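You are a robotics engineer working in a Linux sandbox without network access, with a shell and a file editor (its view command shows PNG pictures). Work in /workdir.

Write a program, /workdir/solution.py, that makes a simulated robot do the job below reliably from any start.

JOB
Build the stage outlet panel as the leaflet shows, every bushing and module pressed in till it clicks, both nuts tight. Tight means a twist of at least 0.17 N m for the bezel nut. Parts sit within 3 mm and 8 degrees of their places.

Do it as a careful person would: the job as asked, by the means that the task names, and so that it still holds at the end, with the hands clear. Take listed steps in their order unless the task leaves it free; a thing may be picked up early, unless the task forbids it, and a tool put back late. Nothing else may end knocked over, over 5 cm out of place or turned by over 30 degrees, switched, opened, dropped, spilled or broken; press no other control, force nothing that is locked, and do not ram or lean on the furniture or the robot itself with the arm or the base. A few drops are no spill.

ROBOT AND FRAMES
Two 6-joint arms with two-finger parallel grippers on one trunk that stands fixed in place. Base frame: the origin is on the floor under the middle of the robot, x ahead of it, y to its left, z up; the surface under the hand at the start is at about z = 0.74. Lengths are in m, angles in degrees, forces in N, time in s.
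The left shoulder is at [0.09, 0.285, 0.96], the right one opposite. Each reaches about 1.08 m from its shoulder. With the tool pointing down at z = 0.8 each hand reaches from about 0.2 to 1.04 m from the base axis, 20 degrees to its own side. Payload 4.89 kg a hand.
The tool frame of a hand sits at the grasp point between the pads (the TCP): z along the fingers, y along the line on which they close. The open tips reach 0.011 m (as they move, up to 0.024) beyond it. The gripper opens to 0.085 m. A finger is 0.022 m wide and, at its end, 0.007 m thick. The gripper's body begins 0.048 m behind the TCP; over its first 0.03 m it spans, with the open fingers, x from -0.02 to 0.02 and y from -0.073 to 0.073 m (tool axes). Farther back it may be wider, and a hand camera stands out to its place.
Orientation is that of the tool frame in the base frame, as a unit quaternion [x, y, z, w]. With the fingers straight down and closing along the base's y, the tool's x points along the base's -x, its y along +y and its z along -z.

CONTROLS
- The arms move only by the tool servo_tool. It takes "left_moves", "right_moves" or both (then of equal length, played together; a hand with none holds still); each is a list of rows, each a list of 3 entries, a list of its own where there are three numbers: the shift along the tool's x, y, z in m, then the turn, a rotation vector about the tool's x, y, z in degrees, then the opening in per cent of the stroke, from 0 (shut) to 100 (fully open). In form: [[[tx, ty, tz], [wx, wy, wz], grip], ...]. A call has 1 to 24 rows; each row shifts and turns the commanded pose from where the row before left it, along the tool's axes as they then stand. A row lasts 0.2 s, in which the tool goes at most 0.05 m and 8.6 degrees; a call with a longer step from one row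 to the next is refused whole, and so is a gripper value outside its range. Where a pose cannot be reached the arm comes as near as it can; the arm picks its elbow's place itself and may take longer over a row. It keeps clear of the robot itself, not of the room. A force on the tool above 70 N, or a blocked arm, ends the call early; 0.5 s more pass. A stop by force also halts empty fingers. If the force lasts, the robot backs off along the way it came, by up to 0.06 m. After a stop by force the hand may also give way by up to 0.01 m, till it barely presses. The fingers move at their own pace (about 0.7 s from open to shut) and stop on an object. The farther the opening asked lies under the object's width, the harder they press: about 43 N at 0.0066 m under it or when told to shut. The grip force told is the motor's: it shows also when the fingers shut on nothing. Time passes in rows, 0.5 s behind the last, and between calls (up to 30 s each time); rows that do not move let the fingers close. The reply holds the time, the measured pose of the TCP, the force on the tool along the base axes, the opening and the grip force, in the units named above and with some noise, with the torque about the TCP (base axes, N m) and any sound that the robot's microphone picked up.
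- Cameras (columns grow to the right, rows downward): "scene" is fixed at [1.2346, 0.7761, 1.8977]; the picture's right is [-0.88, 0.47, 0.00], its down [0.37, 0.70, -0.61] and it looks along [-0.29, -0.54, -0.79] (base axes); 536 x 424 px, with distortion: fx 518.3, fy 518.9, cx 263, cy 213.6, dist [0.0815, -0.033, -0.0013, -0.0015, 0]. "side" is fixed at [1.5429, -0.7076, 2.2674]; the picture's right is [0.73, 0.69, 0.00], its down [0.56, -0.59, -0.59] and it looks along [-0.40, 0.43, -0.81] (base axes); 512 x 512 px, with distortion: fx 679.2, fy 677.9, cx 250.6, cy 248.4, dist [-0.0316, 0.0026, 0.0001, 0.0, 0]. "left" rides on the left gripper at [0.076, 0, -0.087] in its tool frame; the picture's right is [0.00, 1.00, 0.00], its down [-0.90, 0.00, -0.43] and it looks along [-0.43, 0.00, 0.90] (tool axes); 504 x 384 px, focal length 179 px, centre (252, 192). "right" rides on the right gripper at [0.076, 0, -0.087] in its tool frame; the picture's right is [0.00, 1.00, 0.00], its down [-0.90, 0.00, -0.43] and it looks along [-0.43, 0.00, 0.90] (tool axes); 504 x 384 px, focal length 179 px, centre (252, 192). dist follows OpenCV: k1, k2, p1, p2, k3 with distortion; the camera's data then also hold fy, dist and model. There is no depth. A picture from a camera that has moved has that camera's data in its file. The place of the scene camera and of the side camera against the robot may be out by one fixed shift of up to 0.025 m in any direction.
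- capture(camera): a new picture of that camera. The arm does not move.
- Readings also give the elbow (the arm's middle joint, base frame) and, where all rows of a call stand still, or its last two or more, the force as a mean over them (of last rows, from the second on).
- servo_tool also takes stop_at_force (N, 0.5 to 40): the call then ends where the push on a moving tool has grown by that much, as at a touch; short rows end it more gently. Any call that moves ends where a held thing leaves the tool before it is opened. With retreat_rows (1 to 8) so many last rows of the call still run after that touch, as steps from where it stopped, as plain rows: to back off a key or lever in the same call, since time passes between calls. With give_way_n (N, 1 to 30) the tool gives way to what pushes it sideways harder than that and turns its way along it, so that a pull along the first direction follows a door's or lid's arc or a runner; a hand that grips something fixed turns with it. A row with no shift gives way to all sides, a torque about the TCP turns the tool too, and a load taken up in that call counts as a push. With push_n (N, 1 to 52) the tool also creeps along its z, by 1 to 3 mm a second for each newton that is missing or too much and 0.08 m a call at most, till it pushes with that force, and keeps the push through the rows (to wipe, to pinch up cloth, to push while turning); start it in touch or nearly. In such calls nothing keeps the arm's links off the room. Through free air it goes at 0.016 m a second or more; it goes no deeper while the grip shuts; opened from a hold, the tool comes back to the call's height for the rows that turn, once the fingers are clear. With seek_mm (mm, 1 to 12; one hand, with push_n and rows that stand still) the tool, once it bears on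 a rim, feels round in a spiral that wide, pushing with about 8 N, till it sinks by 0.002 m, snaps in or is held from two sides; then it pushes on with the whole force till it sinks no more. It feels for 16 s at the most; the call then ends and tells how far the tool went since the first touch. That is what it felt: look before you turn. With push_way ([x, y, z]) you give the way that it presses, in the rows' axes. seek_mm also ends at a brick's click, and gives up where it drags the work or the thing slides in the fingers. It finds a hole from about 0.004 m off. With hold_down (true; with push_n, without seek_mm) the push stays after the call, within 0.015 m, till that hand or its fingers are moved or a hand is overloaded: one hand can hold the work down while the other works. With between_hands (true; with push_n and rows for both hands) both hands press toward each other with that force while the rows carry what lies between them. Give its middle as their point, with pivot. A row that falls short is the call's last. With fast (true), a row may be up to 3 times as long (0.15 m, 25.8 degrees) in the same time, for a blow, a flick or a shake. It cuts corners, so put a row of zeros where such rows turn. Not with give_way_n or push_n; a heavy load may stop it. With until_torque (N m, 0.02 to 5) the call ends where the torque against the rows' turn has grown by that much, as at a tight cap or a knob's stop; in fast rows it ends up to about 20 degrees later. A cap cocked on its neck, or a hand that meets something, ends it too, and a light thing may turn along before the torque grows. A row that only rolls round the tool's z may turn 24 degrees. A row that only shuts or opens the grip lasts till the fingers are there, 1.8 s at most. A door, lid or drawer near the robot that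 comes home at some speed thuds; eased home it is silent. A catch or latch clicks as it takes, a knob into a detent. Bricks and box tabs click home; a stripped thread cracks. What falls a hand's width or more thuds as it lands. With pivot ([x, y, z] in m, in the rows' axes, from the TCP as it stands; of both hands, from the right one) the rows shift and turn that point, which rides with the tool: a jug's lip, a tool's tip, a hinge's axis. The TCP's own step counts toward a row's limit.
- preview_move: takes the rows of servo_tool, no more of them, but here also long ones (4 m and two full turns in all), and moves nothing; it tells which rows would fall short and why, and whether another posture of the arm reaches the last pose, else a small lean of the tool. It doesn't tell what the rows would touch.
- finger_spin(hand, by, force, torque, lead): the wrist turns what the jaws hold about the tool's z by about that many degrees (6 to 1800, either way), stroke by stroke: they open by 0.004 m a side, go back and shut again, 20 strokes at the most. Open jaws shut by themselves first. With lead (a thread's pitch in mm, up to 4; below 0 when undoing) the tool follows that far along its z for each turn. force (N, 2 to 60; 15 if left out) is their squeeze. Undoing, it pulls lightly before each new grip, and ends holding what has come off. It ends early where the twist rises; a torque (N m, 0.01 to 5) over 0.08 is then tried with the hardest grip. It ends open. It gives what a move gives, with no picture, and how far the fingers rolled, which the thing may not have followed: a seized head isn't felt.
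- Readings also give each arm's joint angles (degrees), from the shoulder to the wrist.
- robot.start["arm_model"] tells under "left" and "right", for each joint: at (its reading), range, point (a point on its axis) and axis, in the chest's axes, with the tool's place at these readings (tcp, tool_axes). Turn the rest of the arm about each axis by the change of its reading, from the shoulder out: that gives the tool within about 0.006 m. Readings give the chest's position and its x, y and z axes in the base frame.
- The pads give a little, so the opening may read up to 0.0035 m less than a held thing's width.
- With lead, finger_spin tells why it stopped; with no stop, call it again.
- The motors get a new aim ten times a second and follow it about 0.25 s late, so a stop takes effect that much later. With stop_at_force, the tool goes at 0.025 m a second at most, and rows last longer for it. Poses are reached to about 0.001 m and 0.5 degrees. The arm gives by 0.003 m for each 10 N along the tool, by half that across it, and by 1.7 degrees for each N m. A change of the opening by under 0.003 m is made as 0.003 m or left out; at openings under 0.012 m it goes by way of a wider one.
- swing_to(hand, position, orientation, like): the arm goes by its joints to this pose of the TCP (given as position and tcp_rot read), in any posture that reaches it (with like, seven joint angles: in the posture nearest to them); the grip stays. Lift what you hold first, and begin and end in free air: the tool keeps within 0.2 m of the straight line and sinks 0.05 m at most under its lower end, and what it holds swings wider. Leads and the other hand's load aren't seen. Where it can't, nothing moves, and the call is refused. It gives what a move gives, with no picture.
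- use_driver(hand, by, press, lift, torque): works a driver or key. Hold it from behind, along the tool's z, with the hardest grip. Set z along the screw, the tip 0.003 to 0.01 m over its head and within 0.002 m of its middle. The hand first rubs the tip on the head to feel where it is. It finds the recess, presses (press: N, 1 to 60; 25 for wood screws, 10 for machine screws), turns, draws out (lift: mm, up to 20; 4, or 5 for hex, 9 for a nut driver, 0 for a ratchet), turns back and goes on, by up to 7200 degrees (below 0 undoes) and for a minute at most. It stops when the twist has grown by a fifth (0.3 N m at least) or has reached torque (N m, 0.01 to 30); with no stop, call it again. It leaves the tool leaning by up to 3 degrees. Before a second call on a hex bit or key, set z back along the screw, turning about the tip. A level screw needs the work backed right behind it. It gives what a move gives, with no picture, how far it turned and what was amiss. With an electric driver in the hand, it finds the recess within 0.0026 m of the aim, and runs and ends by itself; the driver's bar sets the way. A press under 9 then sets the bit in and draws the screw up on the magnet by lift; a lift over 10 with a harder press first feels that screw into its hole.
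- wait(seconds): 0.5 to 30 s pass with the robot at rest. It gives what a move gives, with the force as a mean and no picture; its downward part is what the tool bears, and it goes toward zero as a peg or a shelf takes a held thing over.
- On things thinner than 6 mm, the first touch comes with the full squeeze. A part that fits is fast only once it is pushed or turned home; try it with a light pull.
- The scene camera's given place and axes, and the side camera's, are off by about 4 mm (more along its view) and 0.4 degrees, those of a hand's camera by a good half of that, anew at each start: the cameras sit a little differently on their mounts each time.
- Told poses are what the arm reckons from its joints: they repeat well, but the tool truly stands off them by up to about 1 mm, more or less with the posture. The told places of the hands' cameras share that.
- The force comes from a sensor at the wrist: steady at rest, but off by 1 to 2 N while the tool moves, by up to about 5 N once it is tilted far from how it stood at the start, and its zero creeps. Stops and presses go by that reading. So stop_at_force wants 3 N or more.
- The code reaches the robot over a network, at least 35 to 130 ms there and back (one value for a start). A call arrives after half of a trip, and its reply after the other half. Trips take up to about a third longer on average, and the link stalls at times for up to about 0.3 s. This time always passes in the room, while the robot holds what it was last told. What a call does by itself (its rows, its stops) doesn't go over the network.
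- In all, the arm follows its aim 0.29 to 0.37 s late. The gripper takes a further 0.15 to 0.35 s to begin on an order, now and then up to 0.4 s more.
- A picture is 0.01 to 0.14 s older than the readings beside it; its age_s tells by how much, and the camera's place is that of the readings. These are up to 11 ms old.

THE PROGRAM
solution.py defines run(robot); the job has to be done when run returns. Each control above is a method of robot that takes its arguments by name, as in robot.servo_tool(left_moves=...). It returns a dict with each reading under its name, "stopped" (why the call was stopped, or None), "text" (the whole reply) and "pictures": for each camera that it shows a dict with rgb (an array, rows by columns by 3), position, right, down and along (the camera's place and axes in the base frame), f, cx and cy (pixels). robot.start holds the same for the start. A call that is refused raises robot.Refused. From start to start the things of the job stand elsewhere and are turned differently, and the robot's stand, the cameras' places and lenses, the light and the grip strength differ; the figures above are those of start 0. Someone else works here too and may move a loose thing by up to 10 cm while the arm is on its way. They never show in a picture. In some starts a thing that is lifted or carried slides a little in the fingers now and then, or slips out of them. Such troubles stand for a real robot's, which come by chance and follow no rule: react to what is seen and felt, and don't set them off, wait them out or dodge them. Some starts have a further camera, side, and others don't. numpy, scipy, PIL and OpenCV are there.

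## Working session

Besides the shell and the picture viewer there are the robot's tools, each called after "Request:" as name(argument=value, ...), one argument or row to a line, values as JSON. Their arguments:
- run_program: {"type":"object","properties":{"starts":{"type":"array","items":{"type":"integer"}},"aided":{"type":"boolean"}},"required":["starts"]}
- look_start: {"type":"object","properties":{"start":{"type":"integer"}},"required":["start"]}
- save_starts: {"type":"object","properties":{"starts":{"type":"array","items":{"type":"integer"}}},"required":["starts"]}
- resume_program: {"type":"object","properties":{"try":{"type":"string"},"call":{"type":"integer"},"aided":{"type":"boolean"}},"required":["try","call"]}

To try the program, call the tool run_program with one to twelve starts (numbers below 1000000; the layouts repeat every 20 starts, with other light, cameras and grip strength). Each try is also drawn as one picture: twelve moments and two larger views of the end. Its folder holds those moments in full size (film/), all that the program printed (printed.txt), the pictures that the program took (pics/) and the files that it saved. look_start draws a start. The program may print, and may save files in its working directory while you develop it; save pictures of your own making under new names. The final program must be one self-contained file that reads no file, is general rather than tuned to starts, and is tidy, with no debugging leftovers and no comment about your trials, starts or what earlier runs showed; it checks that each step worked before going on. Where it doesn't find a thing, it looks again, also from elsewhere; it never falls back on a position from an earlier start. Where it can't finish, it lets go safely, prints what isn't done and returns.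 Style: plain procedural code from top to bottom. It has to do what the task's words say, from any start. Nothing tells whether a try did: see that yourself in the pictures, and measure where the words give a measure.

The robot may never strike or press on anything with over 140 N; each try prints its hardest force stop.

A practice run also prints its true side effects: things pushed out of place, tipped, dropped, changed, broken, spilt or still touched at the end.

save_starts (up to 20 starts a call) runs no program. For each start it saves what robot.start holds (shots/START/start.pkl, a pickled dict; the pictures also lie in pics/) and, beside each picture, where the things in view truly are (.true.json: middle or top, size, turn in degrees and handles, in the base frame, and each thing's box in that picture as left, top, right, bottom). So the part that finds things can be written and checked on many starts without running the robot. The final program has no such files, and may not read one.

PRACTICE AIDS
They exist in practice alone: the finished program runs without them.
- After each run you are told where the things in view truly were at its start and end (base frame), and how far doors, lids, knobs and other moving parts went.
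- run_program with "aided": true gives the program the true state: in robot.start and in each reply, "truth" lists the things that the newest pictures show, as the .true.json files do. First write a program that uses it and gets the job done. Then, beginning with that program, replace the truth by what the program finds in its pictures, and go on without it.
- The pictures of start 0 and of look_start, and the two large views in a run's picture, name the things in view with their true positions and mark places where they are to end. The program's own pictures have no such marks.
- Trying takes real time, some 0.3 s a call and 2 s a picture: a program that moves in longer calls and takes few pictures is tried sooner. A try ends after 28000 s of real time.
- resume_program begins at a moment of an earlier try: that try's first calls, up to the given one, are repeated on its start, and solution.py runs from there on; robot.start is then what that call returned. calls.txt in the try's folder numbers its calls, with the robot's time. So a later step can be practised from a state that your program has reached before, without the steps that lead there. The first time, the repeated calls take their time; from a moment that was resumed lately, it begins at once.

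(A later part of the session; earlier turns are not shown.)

Request:
run_program(
  starts=[44,45,46],
  aided=true,
)

```text
start 44: the program ran to its end; ended at 748 s after 294 calls; force stops 0; side effects: none; picture: runs/033_start44/film.png
truly, at the start (base frame, m): barrier strip middle [0.935, -0.275, 0.765], turned 90.0 degrees; barrier strip middle [0.895, -0.275, 0.765], turned 90.0 degrees; power faceplate middle [0.951, 0.277, 0.751], turned 82.0 degrees; audio faceplate middle [0.923, 0.416, 0.751], turned 90.0 degrees; data faceplate middle [0.885, 0.185, 0.751], turned 84.0 degrees; panel bezel middle [0.748, -0.327, 0.745], turned 80.0 degrees; cable bushing middle [0.779, -0.091, 0.749], turned 75.0 degrees; cable bushing middle [0.728, -0.076, 0.749], turned 93.0 degrees; cable bushing middle [0.713, -0.005, 0.749], turned 123.0 degrees; power module middle [0.758, 0.138, 0.756], turned 119.0 degrees; power module middle [0.683, 0.183, 0.756], turned 73.0 degrees; audio module middle [0.81, 0.317, 0.756], turned 89.0 degrees; audio module middle [0.764, 0.328, 0.756], turned 60.0 degrees; audio module middle [0.773, 0.219, 0.756], turned 88.0 degrees; audio module middle [0.674, 0.312, 0.756], turned 60.0 degrees; data module middle [0.657, 0.267, 0.756], turned 92.0 degrees
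truly, at the end (base frame, m): barrier strip middle [0.935, -0.275, 0.765], turned 90.0 degrees; barrier strip middle [0.895, -0.275, 0.765], turned 90.0 degrees; power faceplate middle [0.866, -0.061, 0.801], turned 90.0 degrees; audio faceplate middle [0.865, 0.0, 0.801], turned 90.0 degrees; data faceplate middle [0.865, 0.063, 0.801], turned 90.0 degrees; panel bezel middle [0.748, -0.327, 0.745], turned 80.0 degrees; cable bushing middle [0.779, -0.091, 0.749], turned 75.0 degrees; cable bushing middle [0.728, -0.076, 0.749], turned 93.0 degrees; cable bushing middle [0.713, -0.005, 0.749], turned 123.0 degrees; power module middle [0.758, 0.138, 0.756], turned 119.0 degrees; power module middle [0.683, 0.183, 0.756], turned 73.0 degrees; audio module middle [0.81, 0.317, 0.756], turned 89.0 degrees; audio module middle [0.764, 0.328, 0.756], turned 60.0 degrees; audio module middle [0.773, 0.219, 0.756], turned 88.0 degrees; audio module middle [0.674, 0.312, 0.756], turned 60.0 degrees; data module middle [0.657, 0.267, 0.756], turned 92.0 degrees
Trying again: the power plate is not where it was.
cut at step 9

start 45: the program ran to its end; ended at 2632 s after 986 calls; force stops 0; side effects: op data plate on the floor; picture: runs/033_start45/film.png
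truly, at the start (base frame, m): barrier strip middle [0.935, -0.275, 0.765], turned 90.0 degrees; barrier strip middle [0.895, -0.275, 0.765], turned 90.0 degrees; power faceplate middle [0.89, 0.295, 0.751], turned 90.0 degrees; audio faceplate middle [0.954, 0.405, 0.751], turned 115.0 degrees; data faceplate middle [0.942, 0.21, 0.751], turned 97.0 degrees; panel bezel middle [0.747, -0.272, 0.745], turned 86.0 degrees; cable bushing middle [0.775, -0.105, 0.749], turned 112.0 degrees; cable bushing middle [0.771, -0.023, 0.749], turned 90.0 degrees; cable bushing middle [0.724, 0.063, 0.749], turned 95.0 degrees; power module middle [0.75, 0.153, 0.756], turned 76.0 degrees; power module middle [0.671, 0.119, 0.756], turned 94.0 degrees; audio module middle [0.779, 0.23, 0.756], turned 119.0 degrees; audio module middle [0.641, 0.244, 0.756], turned 68.0 degrees; audio module middle [0.672, 0.191, 0.756], turned 91.0 degrees; audio module middle [0.68, 0.324, 0.756], turned 60.0 degrees; data module middle [0.832, 0.435, 0.756], turned 67.0 degrees
truly, at the end (base frame, m): barrier strip middle [0.935, -0.275, 0.765], turned 90.0 degrees; barrier strip middle [0.895, -0.275, 0.765], turned 90.0 degrees; power faceplate middle [0.89, 0.295, 0.751], turned 90.0 degrees; audio faceplate middle [0.954, 0.405, 0.751], turned 115.0 degrees; data faceplate middle [0.703, 0.998, 0.011], turned 62.0 degrees; panel bezel middle [0.747, -0.272, 0.745], turned 86.0 degrees; cable bushing middle [0.775, -0.105, 0.749], turned 112.0 degrees; cable bushing middle [0.771, -0.023, 0.749], turned 90.0 degrees; cable bushing middle [0.724, 0.063, 0.749], turned 95.0 degrees; power module middle [0.75, 0.153, 0.756], turned 76.0 degrees; power module middle [0.671, 0.119,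 0.756], turned 94.0 degrees; audio module middle [0.779, 0.23, 0.756], turned 119.0 degrees; audio module middle [0.641, 0.244, 0.756], turned 68.0 degrees; audio module middle [0.672, 0.191, 0.756], turned 91.0 degrees; audio module middle [0.68, 0.324, 0.756], turned 60.0 degrees; data module middle [0.832, 0.435, 0.756], turned 67.0 degrees
Trying again: the data plate is not where it was.
Trying again: the data plate is not where it was.
Trying again: the data plate is not where it was.
Trying again: the data plate is not where it was.
Trying again: the data plate is not where it was.
Trying again: the data plate is not where it was.
Trying again: the data plate is not where it was.
Trying again: the data plate is not where it was.
cut at step 6

start 46: the program ran to its end; ended at 662 s after 277 calls; force stops 0; side effects: none; picture: runs/033_start46/film.png
truly, at the start (base frame, m): barrier strip middle [0.935, -0.275, 0.765], turned 90.0 degrees; barrier strip middle [0.895, -0.275, 0.765], turned 90.0 degrees; power faceplate middle [0.875, 0.294, 0.751], turned 87.0 degrees; audio faceplate middle [0.943, 0.375, 0.751], turned 89.0 degrees; data faceplate middle [0.885, 0.196, 0.751], turned 97.0 degrees; panel bezel middle [0.73, -0.317, 0.745], turned 94.0 degrees; cable bushing middle [0.714, -0.051, 0.749], turned 80.0 degrees; cable bushing middle [0.766, -0.123, 0.749], turned 108.0 degrees; cable bushing middle [0.777, 0.015, 0.749], turned 93.0 degrees; power module middle [0.766, 0.125, 0.756], turned 95.0 degrees; power module middle [0.671, 0.127, 0.756], turned 67.0 degrees; audio module middle [0.734, 0.192, 0.756], turned 112.0 degrees; audio module middle [0.664, 0.196, 0.756], turned 95.0 degrees; audio module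 middle [0.769, 0.324, 0.756], turned 59.0 degrees; audio module middle [0.595, 0.285, 0.756], turned 118.0 degrees; data module middle [0.651, 0.268, 0.756], turned 75.0 degrees
truly, at the end (base frame, m): barrier strip middle [0.935, -0.275, 0.765], turned 90.0 degrees; barrier strip middle [0.895, -0.275, 0.765], turned 90.0 degrees; power faceplate middle [0.865, -0.062, 0.801], turned 90.0 degrees; audio faceplate middle [0.865, 0.0, 0.801], turned 90.0 degrees; data faceplate middle [0.865, 0.062, 0.801], turned 90.0 degrees; panel bezel middle [0.73, -0.317, 0.745], turned 94.0 degrees; cable bushing middle [0.714, -0.051, 0.749], turned 80.0 degrees; cable bushing middle [0.766, -0.123, 0.749], turned 108.0 degrees; cable bushing middle [0.777, 0.015, 0.749], turned 93.0 degrees; power module middle [0.766, 0.125, 0.756], turned 95.0 degrees; power module middle [0.671, 0.127, 0.756], turned 67.0 degrees; audio module middle [0.734, 0.192, 0.756], turned 112.0 degrees; audio module middle [0.664, 0.196, 0.756], turned 95.0 degrees; audio module middle [0.769, 0.324, 0.756], turned 59.0 degrees; audio module middle [0.595, 0.285, 0.756], turned 118.0 degrees; data module middle [0.651, 0.268, 0.756], turned 75.0 degrees
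cut at step 9
```

```bash
cd /workdir && python3 tools/sum.py 033; grep -E "PLAN|FLIP|RECOG" runs/033_start45/log.txt | head -8 | cut -c1-220; grep -E "leant|struck|rammed" runs/*/log.txt | sed -E 's/ +/ /g; s/e\[.*op [0-9./]+//' | cut -c1-230 | tail -30; grep -h "hardest press" runs/032*/log.txt | head -1 | sed 's/.*op //'; cat runs/032_start47/printed.txt
```

```text
## 033_start44
6 data : (714,539,762 t180 1.06) (714,456,740 t0 1.08)
7 audio : (863,544,762 t179 1.17) (865,459,740 t1 1.11)
8 power : (834,545,763 t179 1.16) notthere (774,504,763 t179 1.20) (772,420,739 t0 1.08)
## 033_start45
6 data : x6 notthere x6 notthere x6 notthere x7 notthere x7 notthere x5 notthere x7 notthere x7 notthere
## 033_start46
6 data : (743,496,763 t179 1.07) (714,418,740 t1 1.15)
7 audio : SLID (868,540,762 t180 1.14) (864,458,740 t1 1.12)
8 power : (776,504,763 t180 1.15) (774,412,740 t0 1.08)
FLIP 7.799999999999997
RECOG data plate [72, 74, 76] seed [716.8 641.6 739.4] y-2.0 t0.0 -> [684.6 672.8 757.4] y-1.5 t32.0 score 0.49 (17.8s) TRUE-est [  19.   331.3 -756.1] yaw -28.0 tilt 0
RECOG data plate [79, 81, 83] seed [864.8  63.8 755.5] y-0.0 t0.0 -> [876.7  99.3 779.4] y169.7 t40.9 score 0.22 (14.0s) TRUE-est [-173.7  891.1 -777.1] yaw -28.0 tilt 0
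RECOG data plate [85, 87, 89] seed [864.8  -1.2 755.5] y-0.0 t0.0 -> [848.7 -32.2 784.1] y142.5 t40.0 score 0.26 (17.5s) TRUE-est [-145.4 1037.6 -781.9] yaw -28.0 tilt 0
RECOG data plate [93, 95, 97] seed [864.7 -66.2 755.5] y-0.0 t0.0 -> [941.5   8.3 766.8] y90.0 t56.6 score 0.59 (13.1s) TRUE-est [-248.1  989.7 -762.1] yaw -28.0 tilt 0
RECOG data plate [106, 108, 110] seed [602.  252.  789.4] y26.0 t0.0 -> [619.4 196.1 803.1] y30.5 t64.4 score 0.41 (14.0s) TRUE-est [  75.   807.7 -797. ] yaw -28.0 tilt 0
RECOG data plate [124, 126, 129] seed [630.  226.  789.4] y6.0 t0.0 -> [659.2 161.  776.7] y93.7 t35.5 score 0.28 (16.4s) TRUE-est [  37.2  836.  -775.1] yaw -28.0 tilt 0
PLAN data plate at [774.8 547.6 810. ] y-90.0 t102.0 cost 9.1 left last True (0.0s) w40 [774.8 585.  812.6  90.   -0.  -63.2] [854.5  60.8 825.5  -0.   38.7  -0. ]
runs/018_start3/log.txt: #460 t861.5 travel r [ 969.5 -257.4 786. -0.2 15.2 -0. ]  the right upper arm leant on something, up to 7 N 
runs/020_start15/log.txt: #519 t1102.2 travel r [ 965.3 -354.9 826.9 48. -0.1 -0.2]  the right upper arm leant on something, up to 17 N 
runs/020_start15/log.txt: #521 t1104.5 travel r [ 941.6 -379.4 783.3 48. -0.2 -0.2]  the right upper arm leant on something, up to 16 N 
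runs/021_start14/log.txt: #486 t1032.5 travel r [1051.2 -287.3 834.3 0.1 23.2 0.3]  the right upper arm leant on something, up to 49 N hardest press of base, trunk or arm so far: 48 N 
runs/021_start2/log.txt: #452 t886.4 travel r [1057.5 -391.6 840.5 6.1 23.4 2.6]  the right upper arm leant on something, up to 41 N hardest press of base, trunk or arm so far: 41 N 
runs/021_start2/log.txt: #454 t888.8 travel r [1003.4 -400.9 781.5 6.2 22.6 2.3]  the right upper arm leant on something, up to 38 N hardest press of base, trunk or arm so far: 41 N 
runs/021_start2/log.txt: #467 t908.0 travel r [ 970.7 -399.3 796. -0. 0. 0. ]  the right upper arm leant on something, up to 21 N hardest press of base, trunk or arm so far: 41 N 
runs/021_start2/log.txt: #469 t910.5 travel r [ 895.2 -400.7 783.9 0. 0. 0. ]  the right upper arm leant on something, up to 12 N hardest press of base, trunk or arm so far: 41 N 
runs/021_start2/log.txt: #495 t1043.0 travel r [1070.7 -312.2 783.2 -126. 31.9 43.9]  the right upper arm leant on something, up to 19 N hardest press of base, trunk or arm so far: 41 N 
runs/022_start4/log.txt: #1529 t3343.6 travel r [1023.8 -285.8 807.1 -0. 15.3 -0.1]  the right upper arm leant on something, up to 19 N 
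runs/024_start22/log.txt: #542 t1072.2 travel r [1056.1 -398.9 838.5 0.1 23.5 0. ]  the right upper arm leant on something, up to 29 N 
runs/024_start22/log.txt: #544 t1074.5 travel r [1003.7 -399.5 783.5 0. 23.3 0.1]  the right upper arm leant on something, up to 18 N 
runs/024_start22/log.txt: #557 t1094.0 travel r [ 970.1 -400.2 796.7 -0.3 0. 0.1]  the right upper arm leant on something, up to 22 N 
runs/024_start22/log.txt: #559 t1096.5 travel r [ 886.2 -399.5 782.9 -0.3 -0.1 0.1]  the right upper arm leant on something, up to 19 N 
runs/024_start22/log.txt: #585 t1231.4 travel r [1069.8 -312.4 782.8 -126. 32. 43.9]  the right upper arm leant on something, up to 20 N 
runs/024_start28/log.txt: #192 t372.6 pick l [997.8 118.1 777.3 -55.3 21.8 -31.9]  the left upper arm leant on something, up to 7 N 
runs/024_start30/log.txt: #231 t461.5 pick l [1003.1 127.4 778.3 -53.9 22.9 -31.2]  the left upper arm leant on something, up to 5 N 
runs/024_start30/log.txt: #232 t463.0 pick l [1002.9 127.4 778.2 -54.1 22.9 -31.2]  the left upper arm leant on something, up to 6 N 
runs/024_start31/log.txt: #555 t1178.7 travel r [1047.7 -281.7 864.9 18.6 22.1 7.2]  the right upper arm leant on something, up to 14 N 
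runs/024_start31/log.txt: #557 t1181.2 travel r [1007.8 -295. 785.9 18. 21.9 7. ]  the right upper arm leant on something, up to 13 N 
runs/024_start31/log.txt: #578 t1231.9 travel r [1042.7 -309.9 838.1 11.9 20. 2.8]  the right upper arm leant on something, up to 29 N 
runs/024_start31/log.txt: #580 t1234.2 travel r [1001.6 -312.6 793.8 12.4 19.8 3. ]  the right upper arm leant on something, up to 12 N 
runs/028_start39/log.txt: #363 t700.3 travel r [ 878.8 -185.2 793. 8. -14.4 -2. ]  the right upper arm leant on something, up to 34 N hardest press of base, trunk or arm so far: 34 N 
runs/028_start39/log.txt: #365 t702.2 experiment r [ 877.9 -186.9 765.3 8.4 -14.9 -2.1]  the right upper arm leant on something, up to 33 N hardest press of base, trunk or arm so far: 34 N 
runs/029_start42/log.txt: #922 t2153.1 travel r [1054.8 -398.3 838.3 0. 23.1 -0.2]  the right upper arm leant on something, up to 26 N 
runs/029_start42/log.txt: #924 t2155.4 travel r [1002.9 -399.9 786.6 0. 22.8 -0.1]  the right upper arm leant on something, up to 17 N 
runs/029_start42/log.txt: #937 t2175.2 travel r [ 971. -401.5 797.7 -0.2 0.2 -0.1]  the right upper arm leant on something, up to 23 N 
runs/029_start42/log.txt: #939 t2177.7 travel r [ 890.3 -400.6 783.8 -0.1 0.1 -0.1]  the right upper arm leant on something, up to 20 N 
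runs/029_start42/log.txt: #973 t2345.1 travel r [1068.8 -314. 784.3 -125.9 31.9 43.7]  the right upper arm leant on something, up to 14 N 
runs/032_start47/log.txt: #475 t1054.2 pull l [1037. 170.2 762.8 149.7 43.1 -25.2]  the left upper arm leant on something, up to 68 N hardest press of base, trunk or arm so far: 64 N 
68.4/0.1 the left upper arm leant on something, up to 68 N hardest press of base, trunk or arm so far: 64 N 
cut at step 7
```

```bash
cd /workdir && ls && ls runs | tail -30 && wc -l src/*.py && cat src/00_head.py && cat src/40_arms.py
```

```text
cal0.pkl
cal8.pkl
dev
pics
runs
shots
solution.py
src
src_v1
src_v2
src_v3
src_v4
src_v5
src_v6
src_v7
start0
tools
v
025_start36
025_start37
025_start38
025_start39
026_start34
027_start18
027_start33
027_start34
027_start35
027_start36
027_start37
027_start38
027_start39
028_start39
029_start40
029_start41
029_start42
029_start43
030_start40
030_start41
030_start42
030_start43
031_start44
031_start45
031_start46
031_start47
032_start47
033_start44
033_start45
033_start46
   13 src/00_head.py
  107 src/10_models.py
  141 src/20_geometry.py
  119 src/30_fit.py
  152 src/40_arms.py
  312 src/50_finding.py
  347 src/60_planning.py
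  224 src/70_looking.py
  238 src/80_handling.py
  117 src/90_job.py
 1770 total
"""Builds the stage outlet panel: bushings, barrier strips, faceplates, modules, bezel and nuts.

Lengths are in millimetres and angles in degrees. Poses are 4 x 4 matrices in the base frame.
"""
from itertools import product

import cv2
import numpy as np
from numpy.linalg import inv, norm
from scipy.ndimage import distance_transform_edt, grey_closing, grey_dilation
from scipy.spatial.transform import Rotation


# ------------------------------------------------------------------ arms

SIDE = {"left": 1, "right": -1}
OTHER = {"left": "right", "right": "left"}
DOWN = np.diag([-1.0, 1, -1, 1])
CAMERA = np.array([76.0, 0, -87])
state = {}


def fingertip(opening):
    """How far the fingers reach beyond the tool's origin."""
    return np.sqrt(57.5 ** 2 - (opening / 2 - 5.7) ** 2) - 33


def gripper(opening):
    tip = fingertip(opening)
    return ([disc(75, -200, -65)] + [block(22, 7.5, tip - 38, tip, 0, s * (opening / 2 + 3.75)) for s in BOTH]
            + [block(15, 3, tip - 38, tip - 6.5, 0, s * (opening / 2 + 9)) for s in BOTH]
            + [block(39, 31, -65, tip - 38, 0, s * (opening / 2 + 16)) for s in BOTH])


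def hand_skin(opening):
    """Points over the gripper, its camera and the sloping backs of its fingers."""
    backs = [(x, s * (opening / 2 + 7.3 + up / 2), fingertip(opening) - up)
             for x in (-7.5, 0, 7.5) for s in BOTH for up in np.geomspace(7, 80, 20)]
    return np.vstack([skin(gripper(opening) + [block(36, 42, -110, -76, 78)], 4.0), backs])


def tool_pose(x, y, z, yaw=0.0, lean_x=0.0, lean_y=0.0):
    """The tool pointing down, turned by yaw, with its fingers leaning toward +x and +y."""
    return twist([x, y, z, lean_y, -lean_x, 0]) @ turned(yaw) @ DOWN


def rest_pose(hand):
    return tool_pose(700, 450 * SIDE[hand], 1060)


def aimed_at(point, away, yaw, lean_x, lean_y):
    """A pose of the tool from which its camera looks at a point."""
    return tool_pose(*point, yaw, lean_x, lean_y) @ frame((away / 8, 0, -away) - CAMERA)


def arm_posture(hand, pose):
    """The bearing of the arm's plane, how far the arm is stretched, and its links as (end, end, radius)."""
    side = SIDE[hand]
    shoulder = np.array([60, 420 * side, 960.0])
    wrist = pose[:3, 3] - 242 * pose[:3, 2]
    way = wrist - shoulder
    bearing = np.arctan2(way[1], way[0]) + side * np.arcsin(134 / max(134, norm(way[:2])))
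    ahead = np.array([np.cos(bearing), np.sin(bearing), 0])
    across = np.array([-ahead[1], ahead[0], 0])
    link = np.cross(pose[:3, 2], across)
    inward = -side * across
    cuff = wrist - 134 * inward - 100 * link / norm(link)
    out, up = (cuff - shoulder) @ ahead, cuff[2] - shoulder[2]
    stretch = np.hypot(out, up)
    rise = np.arctan2(up, out) + np.arccos(min(1, (425 ** 2 + stretch ** 2 - 392 ** 2) / (2 * 425 * stretch)))
    elbow = shoulder + 425 * (ahead * np.cos(rise) + [0, 0, np.sin(rise)])
    links = [(shoulder + 138 * inward, elbow + 138 * inward, 55), (elbow + 138 * inward, elbow, 60), (elbow, cuff, 64),
             (cuff, cuff + 134 * inward, 67), (cuff + 134 * inward, wrist, 67)]
    return np.degrees(bearing), stretch, links


def tool_coordinates(hand, pose):
    """The arguments of tool_pose, with the yaw counted the way that the wrist can turn."""
    axis = pose[:3, 2]
    lean = axis[:2] / (norm(axis[:2]) + 1e-9) * np.degrees(np.arctan2(norm(axis[:2]), -axis[2]))
    yaw = yaw_of(twist([0, 0, 0, -lean[1], lean[0], 0]) @ pose @ DOWN)
    bearing = arm_posture(hand, pose)[0]
    return np.array([*pose[:3, 3], bearing + wrap(yaw - bearing), *lean])


def between(hand, start, end, step, turn):
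    """Poses along the straight way from start to end."""
    a, b = tool_coordinates(hand, start), tool_coordinates(hand, end)
    count = int(max(norm((b - a)[:3]) / step, (abs(b[3] - a[3]) + norm((b - a)[4:])) / turn)) + 1
    return [tool_pose(*q) for q in np.linspace(a, b, count + 1)]


def note(reply):
    state["readings"].update(reply)
    if state["pressed"] and any(sound in str(reply.get("heard")) for sound in ("snap", "click")):
        state["pressed"]["clicked"] = state["pressed"]["kind"] in CLICKING
    return reply


def tool(hand):
    """The measured pose of the tool."""
    pose = frame(np.array(state["readings"][hand + "_position"]) * 1000)
    pose[:3, :3] = Rotation.from_quat(state["readings"][hand + "_tcp_rot"]).as_matrix()
    return pose


def opening_of(hand):
    return state["readings"][hand + "_opening"] * 1000


def force_on(hand):
    return np.array(state["readings"][hand + "_ft_force"])


def move(hand, *poses, opening=None, step=40.0, turn=8.0, still=0, **options):
    """Takes the tool through the poses. Tells whether something stopped it."""
    if opening is not None:
        state["grip"][hand] = float(np.clip(opening / 0.85, 0, 100))
    way = [state["aim"][hand]]
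    for pose in poses:
        way += between(hand, way[-1], pose, step, turn)[1:]
    way += [way[-1]] * (still if poses else max(still, 1))
    steps = [inv(a) @ b for a, b in zip(way, way[1:])]
    rows = [[(s[:3, 3] / 1000).tolist(), Rotation.from_matrix(s[:3, :3]).as_rotvec(degrees=True).tolist(),
             state["grip"][hand]] for s in steps]
    for first in range(0, len(rows), 24):
        reply = note(state["robot"].servo_tool(**{hand + "_moves": rows[first:first + 24]}, **options))
        if reply["stopped"] or "out of reach" in reply["text"]:
            state["aim"][hand] = tool(hand)
            if state["held"] and "left the tool" in reply["text"]:
                lose()
            return True
    state["aim"][hand] = way[-1]
    return False


def lose():
    """Notes where the held thing has slipped out, and breaks off the step."""
    thing, state["held"] = state["held"], None
    thing["pose"], thing["astray"] = tool(state["active"]) @ thing["in hand"], True
    raise RuntimeError("the %s slipped out of the fingers" % thing["kind"])


def settle(hand):
    """In free air: draws the reckoned aim toward where the tool has come to rest."""
    aim, now = tool_coordinates(hand, state["aim"][hand]), tool_coordinates(hand, tool(hand))
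    state["aim"][hand] = tool_pose(*(aim + (1.0 if norm(now - aim) > 3 else 0.4) * (now - aim)))


def look(hand):
    """Takes a picture with a hand's camera."""
    picture = note(state["robot"].capture(camera=hand))["pictures"][hand]
    told = frame(np.array(picture["position"]) * 1000)
    told[:3, :3] = np.c_[picture["right"], picture["down"], picture["along"]]
    centre = picture["cx"], picture["cy"]
    return make_view(hand, picture["rgb"], told, picture["f"], centre, tool(hand), opening_of(hand))


def make_view(hand, rgb, told, f, centre, at, opening):
    smooth = cv2.GaussianBlur(rgb.astype(np.float32), (0, 0), 0.6)
    return {"hand": hand, "rgb": rgb, "told": told, "pose": told @ state["mount"][hand], "f": f, "tool": at,
            "centre": np.array(centre) - 0.5, "covers": [(gripper(opening), at)], "opening": opening,
            "slope": [cv2.Scharr(smooth, -1, 1, 0) / 32, cv2.Scharr(smooth, -1, 0, 1) / 32]}
```

```bash
cd /workdir && cat src/60_planning.py
```

```text
# ------------------------------------------------------------------ planning

def things(kind):
    return [thing for thing in state["things"] if thing["kind"] == kind]


def all_but(*skipped):
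    return [thing for thing in state["things"] if all(thing is not other for other in skipped)]


def loose():
    """The parts that are neither built in nor in the hand."""
    return [t for t in state["things"] if t["kind"] in COUNTS and not t.get("placed") and t is not state["held"]]


def around(thing):
    """The models and poses of the things near one."""
    return [(MODELS[t["kind"]], t["pose"]) for t in all_but(thing) if norm((t["pose"] - thing["pose"])[:3, 3]) < 200]


def room(points, *skipped):
    """How far the points keep from the table and from everything known on it, up to 30."""
    gap = min(30, points[:, 2].min() - state["table"])
    for thing in all_but(*skipped):
        model = MODELS[thing["kind"]]
        local = apply(inv(thing["pose"]), points)
        bounds = np.max([[abs(p[5]) + p[1] / 2, abs(p[6]) + p[2] / 2, p[4]] for p in model], axis=0) + max(gap, 0)
        near = (abs(local[:, :2]) < bounds[:2]).all(1) & (local[:, 2] < bounds[2])
        if near.any():
            gap = min(gap, distance(model, thing["pose"], points[near]).min())
    return gap


def strain(hand, pose):
    """How awkward a pose is for the arm; infinite where it is out of reach or too near the leaflet or the box."""
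    bearing, stretch, links = arm_posture(hand, pose)
    turn = abs(tool_coordinates(hand, pose)[3] - bearing)
    if stretch > 808 or turn > 165 or min(b[2] - radius for _, b, radius in links) < state["table"] + 25:
        return np.inf
    gap, points = 99, np.linspace([link[0] for link in links], [link[1] for link in links], 20).reshape(-1, 3)
    for kind, model in (("leaflet", MODELS["leaflet"]), ("box", [block(140, 220, 0, RIM)])):
        for thing in things(kind):
            gap = min(gap, (distance(model, thing["pose"], points).reshape(20, -1) - [link[2] for link in links]).min())
    if gap < 12:
        return np.inf
    return 2 * ramp(stretch, 760, 808) + 3 * ramp(gap, 68, 20) + 6 * ramp(gap, 20, 12) + ramp(turn, 60, 165)


def has_tumbled(kind, pose):
    return kind in TUMBLES and tilt_of(pose) > 15


def lies_flat(kind, pose):
    return kind == "strip" and tilt_of(pose) > 38


def is_overturned(kind, pose):
    return "plate" in kind and tilt_of(pose) > 120


def holds(kind, pose, to_pass_on=False):
    """The ways to hold a thing that lies in a pose, as (the tool's pose in the thing's frame, width)."""
    _, length, breadth, neck, top = MODELS[kind][0][:5]
    places = [(frame((x, y, z), yaw), width) for x, y, z, yaw, width in HOLDS[kind]]
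    # A pitched pad reaches lowest at one corner, so that corner is brought nearer to the middle.
    pitches = sorted(np.linspace(-62, 62, 17), key=abs)
    shifts = [(pitch, np.clip(pitch / 4, -5, 5)) for pitch in pitches] + [(0, -7.5), (0, 7.5)]
    options = [((11 - abs(shift)) * np.sin(np.radians(abs(pitch))), pitch, shift, 0) for pitch, shift in shifts]
    if lies_flat(kind, pose):
        face = twist([0, 0, top / 2, -90 * np.sign(pose[2, 1]), 0, 0])
        xs = (-53, 53, -43, 43) if to_pass_on else range(-36, 37, 9)
        rolls = 0, -np.degrees(np.arcsin(face[2, 1])), -8, 8, -16, 16, -24, 24
        places = [(face @ twist([x, 0, 0, roll, 0, 0]) @ frame((0, 0, -0.5 - abs(roll) / 3), yaw),
                   top - roll ** 2 / 250) for x, yaw, roll in product(xs, (0, 180), rolls)]
        # Only a pad's corner reaches low enough for so thin an edge.
        options = [option for option in options if abs(option[1]) > 10]
    elif is_overturned(kind, pose):
        places = [(tilted(180) @ frame((x, 0, -top - 5), yaw), breadth) for x in (-55, 55) for yaw in (0, 180)]
    elif has_tumbled(kind, pose):
        places = [(frame((0, 0, (neck + top) / 2), yaw), width) for width, yaw in {length: 90, breadth: 0}.items()]
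        places += [(twist([0, 0, top / 2, 90 * s, 0, 0]), top) for s in BOTH if abs(pose[2, 2]) < 0.3]
        options = [(0, pitch, shift, 3 * (abs(pitch) < 120)) for shift in (0, -6, 6) for pitch in range(-180, 180, 15)]
    return [(place @ tool_pose(0, 0, level, 0, pitch) @ frame((-shift, 0, depth - fingertip(width))), width)
            for level, pitch, shift, depth in options for place, width in places]


def hold_cost(hand, thing, pose, hold):
    """The cost of a hold on a thing that lies in a pose, and the best of the poses that are alike."""
    grasp, width = hold
    key = hand, id(thing), pose.tobytes(), grasp.tobytes()
    if key not in state["costs"]:
        best = np.inf, pose
        for turn in (SAME_SHAPE if has_tumbled(thing["kind"], thing["pose"]) else ALIKE).get(thing["kind"], [0]):
            at = pose @ turned(turn) @ grasp
            # The fingers point downward, close about level and hold no thing near its lower end.
            if at[2, 2] > -0.45 or abs(at[2, 1]) > 0.6 or at[2, 3] < pose[2, 3] - 30:
                continue
            lean = 180 - tilt_of(at)
            cost = lean / 15 + ramp(lean, 45, 60) + 10 * abs(at[2, 1]) + 2 * (width > 50)
            if cost < best[0]:
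                cost += strain(hand, at) / 2
            if cost < best[0]:
                cost += strain(hand, raised(at, max(30, state["table"] + STUD_TOP + 15 - pose[2, 3]))) / 2
            if cost < best[0]:
                points = apply(raised(at, 3), hand_skin(width + 5))
                gap, lowest = room(points, thing), state["table"] + (1.5 if lies_flat(thing["kind"], pose) else 3)
                cost += np.inf if gap < 1 or points[:, 2].min() < lowest else 4 * ramp(gap, 4, 1)
            if cost < best[0]:
                best = cost, pose @ turned(turn)
        state["costs"][key] = best
    return state["costs"][key]


def plan_carry(thing, start, end, upright=False, bound=np.inf):
    """The best hand and hold to take a thing from one pose to another, if any costs less than the bound."""
    best = {"cost": np.inf}
    for hold in holds(thing["kind"], start, to_pass_on=end is start):
        for hand in SIDE:
            lean = sum(180 - tilt_of(pose @ hold[0]) for pose in (start, end) if tilt_of(pose) < 5)
            if lean / 15 < bound and not (upright and lean > 5):
                early, here = hold_cost(hand, thing, start, hold)
                if early < bound:
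                    late, there = hold_cost(hand, thing, end, hold)
                    if early + late < bound:
                        bound = early + late - 0.2
                        best = {"cost": early + late, "hand": hand, "hold": hold, "start": here, "end": there}
    return best


def resting(thing, spot, turn):
    """The pose of a thing that lies on the table, turned as given, with its middle at a spot."""
    points = apply(turn, skin(MODELS[thing["kind"]], 2.0))
    return frame([*(spot - middle_of(MODELS[thing["kind"]], turn)[:2]), state["table"] - points[:, 2].min()]) @ turn


def free_spots(thing, margin=18, pull=2.0):
    """Places on the table where a thing can be set down: first those near to it and, by the pull, to the box."""
    box, half = things("box")[0]["pose"][:2, 3], np.array(MODELS[thing["kind"]][0][1:3]) / 2
    others = np.vstack([apply(t["pose"], skin(MODELS[t["kind"]], 8.0)) for t in all_but(thing)])
    others = others[others[:, 2] < state["table"] + 60, :2]
    spots = [box + (x, y) for x in range(-180, 60, 30) for y in range(-560, 561, 40)]
    spots = [spot for spot in spots if (abs(others - spot) - np.maximum(half, 20)).max(1).min() > margin
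             and is_vacant(thing["kind"], frame((*spot, state["table"])), thing)]
    return sorted(spots, key=lambda spot: norm(spot - thing["pose"][:2, 3]) + pull * norm(spot - box))[:40:2]


def is_vacant(kind, pose, skip=None):
    """Whether no other known thing takes up that part of the table."""
    points = apply(pose, skin(MODELS[kind][:1], 5.0) * [0.7, 0.7, 1])
    for other in all_but(skip):
        prism = MODELS[other["kind"]][0]
        flat = frame(other["pose"][:3, 3], yaw_of(other["pose"]))
        if prism_distance(prism[:3] + (-99, 199) + prism[5:], apply(inv(flat), points)).min() < 0:
            return False
    return True


def plan_righting(thing):
    """A carry that stands a fallen thing up, or lays it on its side for that, or at least takes it into the open."""
    kind, start, roomy = thing["kind"], thing["pose"], free_spots(thing, 90, 0.5)[:3]

    def stops(spots, yaws, tilt, rolls):
        return [resting(thing, spot, turned(yaw) @ tilted(tilt) @ turned(roll))
                for spot, yaw, roll in product(spots, yaws, rolls)]

    if kind in TUMBLES:
        rolls = (0,) if is_round(kind) else (0, 90)
        standing = stops(free_spots(thing, 45, 0.5)[:2] + roomy, (0,), 0, rolls)
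        lying = stops(roomy, (180, 90, -90), TUMBLES[kind][0], rolls)
    else:
        # A plate is stood on one end, leaning so that it tips onto its feet.
        roomy = free_spots(thing, 60, 0.5)[:4]
        standing, lying = stops(roomy, (90, -90, 180), 76, (0, 180)), []
    as_is = [resting(thing, spot, turned(yaw) @ start) for spot in roomy for yaw in range(0, 360, 60)]

    def first_good(pose, ends):
        best = {"cost": np.inf}
        for end in ends:
            carry = plan_carry(thing, pose, end, bound=best["cost"] - 1)
            if carry["cost"] < np.inf and (ends is not lying or first_good(end, standing)["cost"] < 13):
                best = carry
            if best["cost"] < 12:
                break
        return best

    best = first_good(start, standing)
    for ends, bearable in ((lying, 15), (as_is, 22)):
        if best["cost"] > bearable:
            best = min(best, first_good(start, ends), key=lambda carry: carry["cost"])
    return best


def plan_hand_over(giver, slant, goal):
    """How to offer the held strip in a slanting pose: the giver's pose, the taker's hold and the strip's last pose."""
    strip, taker, options = state["held"], OTHER[giver], []
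    offers = [slant @ turned(yaw) @ flip @ inv(strip["in hand"]) for yaw in (0, 180)
              for flip in (np.eye(4), twist([0, 0, MODELS["strip"][0][4], 180, 0, 0]))]
    for (grasp, width), x in product(holds("strip", goal), range(-36, 37, 12)):
        hold = frame((x, 0, 0)) @ grasp, width
        cost, end = hold_cost(taker, strip, goal, hold)
        cost += strain(taker, slant @ hold[0]) + abs(x) / 20
        swept = np.vstack([apply(slant @ frame((0, 0, up)) @ hold[0], hand_skin(16)) for up in (0, 25, 50)])
        for offer in offers:
            if offer[2, 2] < 0:
                gap = distance(gripper(opening_of(giver) + 10), offer, swept).min()
                options.append((cost + strain(giver, offer) + 20 * ramp(gap, 12, 0), offer, hold, end))
    return min(options, key=lambda option: option[0])[1:]


def plan_drag(thing):
    """The shifts along the table that bring a thing into the open and within easy reach, the best first."""
    points, options = apply(thing["pose"], skin(MODELS[thing["kind"]], 4.0)), []
    steps = skyline(2, thing) - points[:, 2].min()
    space = np.minimum(4 * distance_transform_edt((steps < 7) & (steps > -20)), 40)
    for bearing, length in product(np.radians(range(0, 360, 30)), (15, 30, 50, 70)):
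        shift = length * np.array([np.cos(bearing), np.sin(bearing), 0])
        blocked = min(room(points + part * shift + [0, 0, 3], thing) for part in np.linspace(0.2, 1, 9)) <= 0
        stretch = min(arm_posture(hand, tool_pose(*points.mean(0) + shift))[1] for hand in SIDE)
        if length == 15 or not blocked:
            cost = length / 8 - space[cells_of(points + shift)].mean() + 50 * blocked + max(0, stretch - 800) / 2
            options.append((cost, shift))
    return [shift for _, shift in sorted(options, key=lambda option: option[0])]


def touches(thing, point, opening):
    """The hands and poses that bring the fingertips to a point on a thing or astride it, the easiest first."""
    options, skipped = [], [thing] if opening < 20 else []
    for hand, yaw, pitch in product(SIDE, range(0, 360, 15), range(-50, 51, 10)):
        at = frame(point, yaw) @ tool_pose(0, 0, 0, 0, pitch) @ frame((-11 * np.sign(pitch), 0, -fingertip(opening)))
        options.append((strain(hand, at) + strain(hand, raised(at, 50)) + abs(pitch) / 5, hand, at))
    for cost, hand, at in sorted(options, key=lambda option: option[0]):
        if cost < np.inf and room(apply(at, hand_skin(opening)), *skipped) > 1.5:
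            yield hand, at


def plan(thing, goal):
    """The next carry on a thing's way to its goal, and whether it ends there."""
    if has_tumbled(thing["kind"], thing["pose"]) or is_overturned(thing["kind"], thing["pose"]):
        return plan_righting(thing), False
    if lies_flat(thing["kind"], thing["pose"]):
        best = direct = plan_carry(thing, thing["pose"], thing["pose"])
        for spot in free_spots(thing, 40)[:6] if direct["cost"] == np.inf else []:
            stop = raised(resting(thing, spot, thing["pose"]), 4)
            best = min(best, plan_carry(thing, thing["pose"], stop), key=lambda carry: carry["cost"])
        return best, best is direct
    upright = thing["kind"] == "nut"
    best = direct = plan_carry(thing, thing["pose"], goal, upright)
    cost = direct["cost"]
    for spot in free_spots(thing) if cost > 10 else []:
        stop = resting(thing, spot, turned(yaw_of(goal)))
        first = plan_carry(thing, thing["pose"], stop, bound=cost - 2)
        if first["cost"] < np.inf:
            rest = plan_carry(thing, stop, goal, upright, cost - 2 - first["cost"])["cost"]
            if first["cost"] + 2 + min(rest, 100) < cost:
                best, cost = first, first["cost"] + 2 + min(rest, 100)
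    return best, best is direct


def skyline(margin, *skipped):
    """A map in steps of 4 of how high the things on the table stand, each grown by the margin."""
    heights = np.full((400, 500), state["table"] + margin)
    for thing in all_but(*skipped):
        for prism in MODELS[thing["kind"]]:
            if prism[7] in ("solid", "plain"):
                cells = cells_of(apply(thing["pose"], skin([prism], 20.0)))
                low, high = np.clip([np.min(cells, axis=1) - 8, np.max(cells, axis=1) + 9], 0, heights.shape)
                i, j = np.mgrid[low[0]:high[0], low[1]:high[1]].reshape(2, -1)
                tops = apply(inv(thing["pose"]), np.c_[4 * i, 4 * j - 1000, np.full(len(i), 1500)])
                enter, leave = crossing(prism, tops, np.tile(-1500 * thing["pose"][2, :3], (len(i), 1)), margin)
                heights[i, j] = np.maximum(heights[i, j], np.where(enter < leave, 1500 * (1 - enter), 0))
    return heights


def cells_of(points):
    return tuple(np.clip(np.rint((points[:, :2] + [0, 1000]) / 4).astype(int), 0, (399, 499)).T)


def height_over(heights, points):
    """How far points keep over a skyline."""
    return (points[:, 2] - heights[cells_of(points)]).min()


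def route(hand, stations, points, heights):
    """Poses through the stations that clear the skyline: low with a thing in the hand, else in one arch."""
    step, turn = (12, 5) if state["held"] else (25, 8)
    poses = stations[:1]
    for start, end in zip(stations, stations[1:]):
        poses += between(hand, start, end, step, turn)[1:]
    own = np.array([pose[2, 3] for pose in poses])
    levels = own - [height_over(heights, apply(pose, points)) for pose in poses]
    if state["held"]:
        levels = grey_closing(grey_dilation(levels, 3), 7)
    else:
        levels = np.maximum(own, grey_dilation(levels, 3))
        levels = np.minimum(np.maximum.accumulate(levels), np.maximum.accumulate(levels[::-1])[::-1])
    for floor in state["table"] + np.arange(0, 400, 15):
        way = [raised(pose, max(level, floor) - pose[2, 3]) for pose, level in zip(poses, levels)]
        if floor > levels.min() - 15 and all(strain(hand, pose) < np.inf for pose in way[1:-1]):
            return way
    return None


def way_to(hand, goal, opening):
    """Poses that take the tool to a goal clear of everything on the table, or None."""
    start, held = state["aim"][hand], state["held"]
    points = np.vstack([hand_skin(opening_of(hand)), hand_skin(opening or opening_of(hand))])
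    span, detours = goal[:3, 3] - start[:3, 3], [[]]
    heights = skyline(min(10 if held else 16, 3 + 0.15 * norm(span[:2]) + 20 * norm((goal - start)[:3, :3])), held)
    if held:
        points = np.vstack([points, apply(held["in hand"], skin(MODELS[held["kind"]], 4.0))])
        half = (tool_coordinates(hand, start) + tool_coordinates(hand, goal)) / 2
        detours += [[tool_pose(*(half + np.r_[along * span[:2] + aside * span[1::-1] * [1, -1], 0, 0, 0, 0]))]
                    for along in (-0.2, 0.1, 0.4) for aside in (-0.5, -0.3, -0.15, 0.15, 0.3, 0.5)
                    if norm(span[:2]) > 60]
    ways = [way for way in (route(hand, [start, *via, goal], points, heights) for via in detours) if way]
    if ways:
        return min(ways, key=lambda way: sum(15 + apply(pose, points)[:, 2].min() - state["table"] for pose in way))
    return route(hand, [start, tool_pose(790, 220 * SIDE[hand], max(start[2, 3], goal[2, 3])), goal], points, heights)


def travel(hand, goal, opening=None):
    """Takes the tool to a pose by a clear way, with the other arm parked."""
    if state["active"] not in (hand, None):
        park(state["active"])
    state["active"] = hand
    way = way_to(hand, goal, opening)
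    if not way:
        raise RuntimeError("the %s arm has no clear way" % hand)
    stopped = move(hand, *way, goal, opening=opening, step=20 if state["held"] else 45, still=2)
    settle(hand)
    if stopped or norm(tool(hand)[:3, 3] - goal[:3, 3]) > 6:
        raise RuntimeError("the %s arm did not get where it was sent" % hand)


def stand_back(hand):
    """Takes a hand that has helped the active one back to its rest."""
    if norm(tool(hand)[:3, 3] - rest_pose(hand)[:3, 3]) > 20:
        move(hand, state["aim"][hand] @ frame((0, 0, -90)), rest_pose(hand), step=25, still=2)
        settle(hand)


def park(hand):
    state["active"] = hand
    travel(hand, rest_pose(hand))
    state["active"] = None
```

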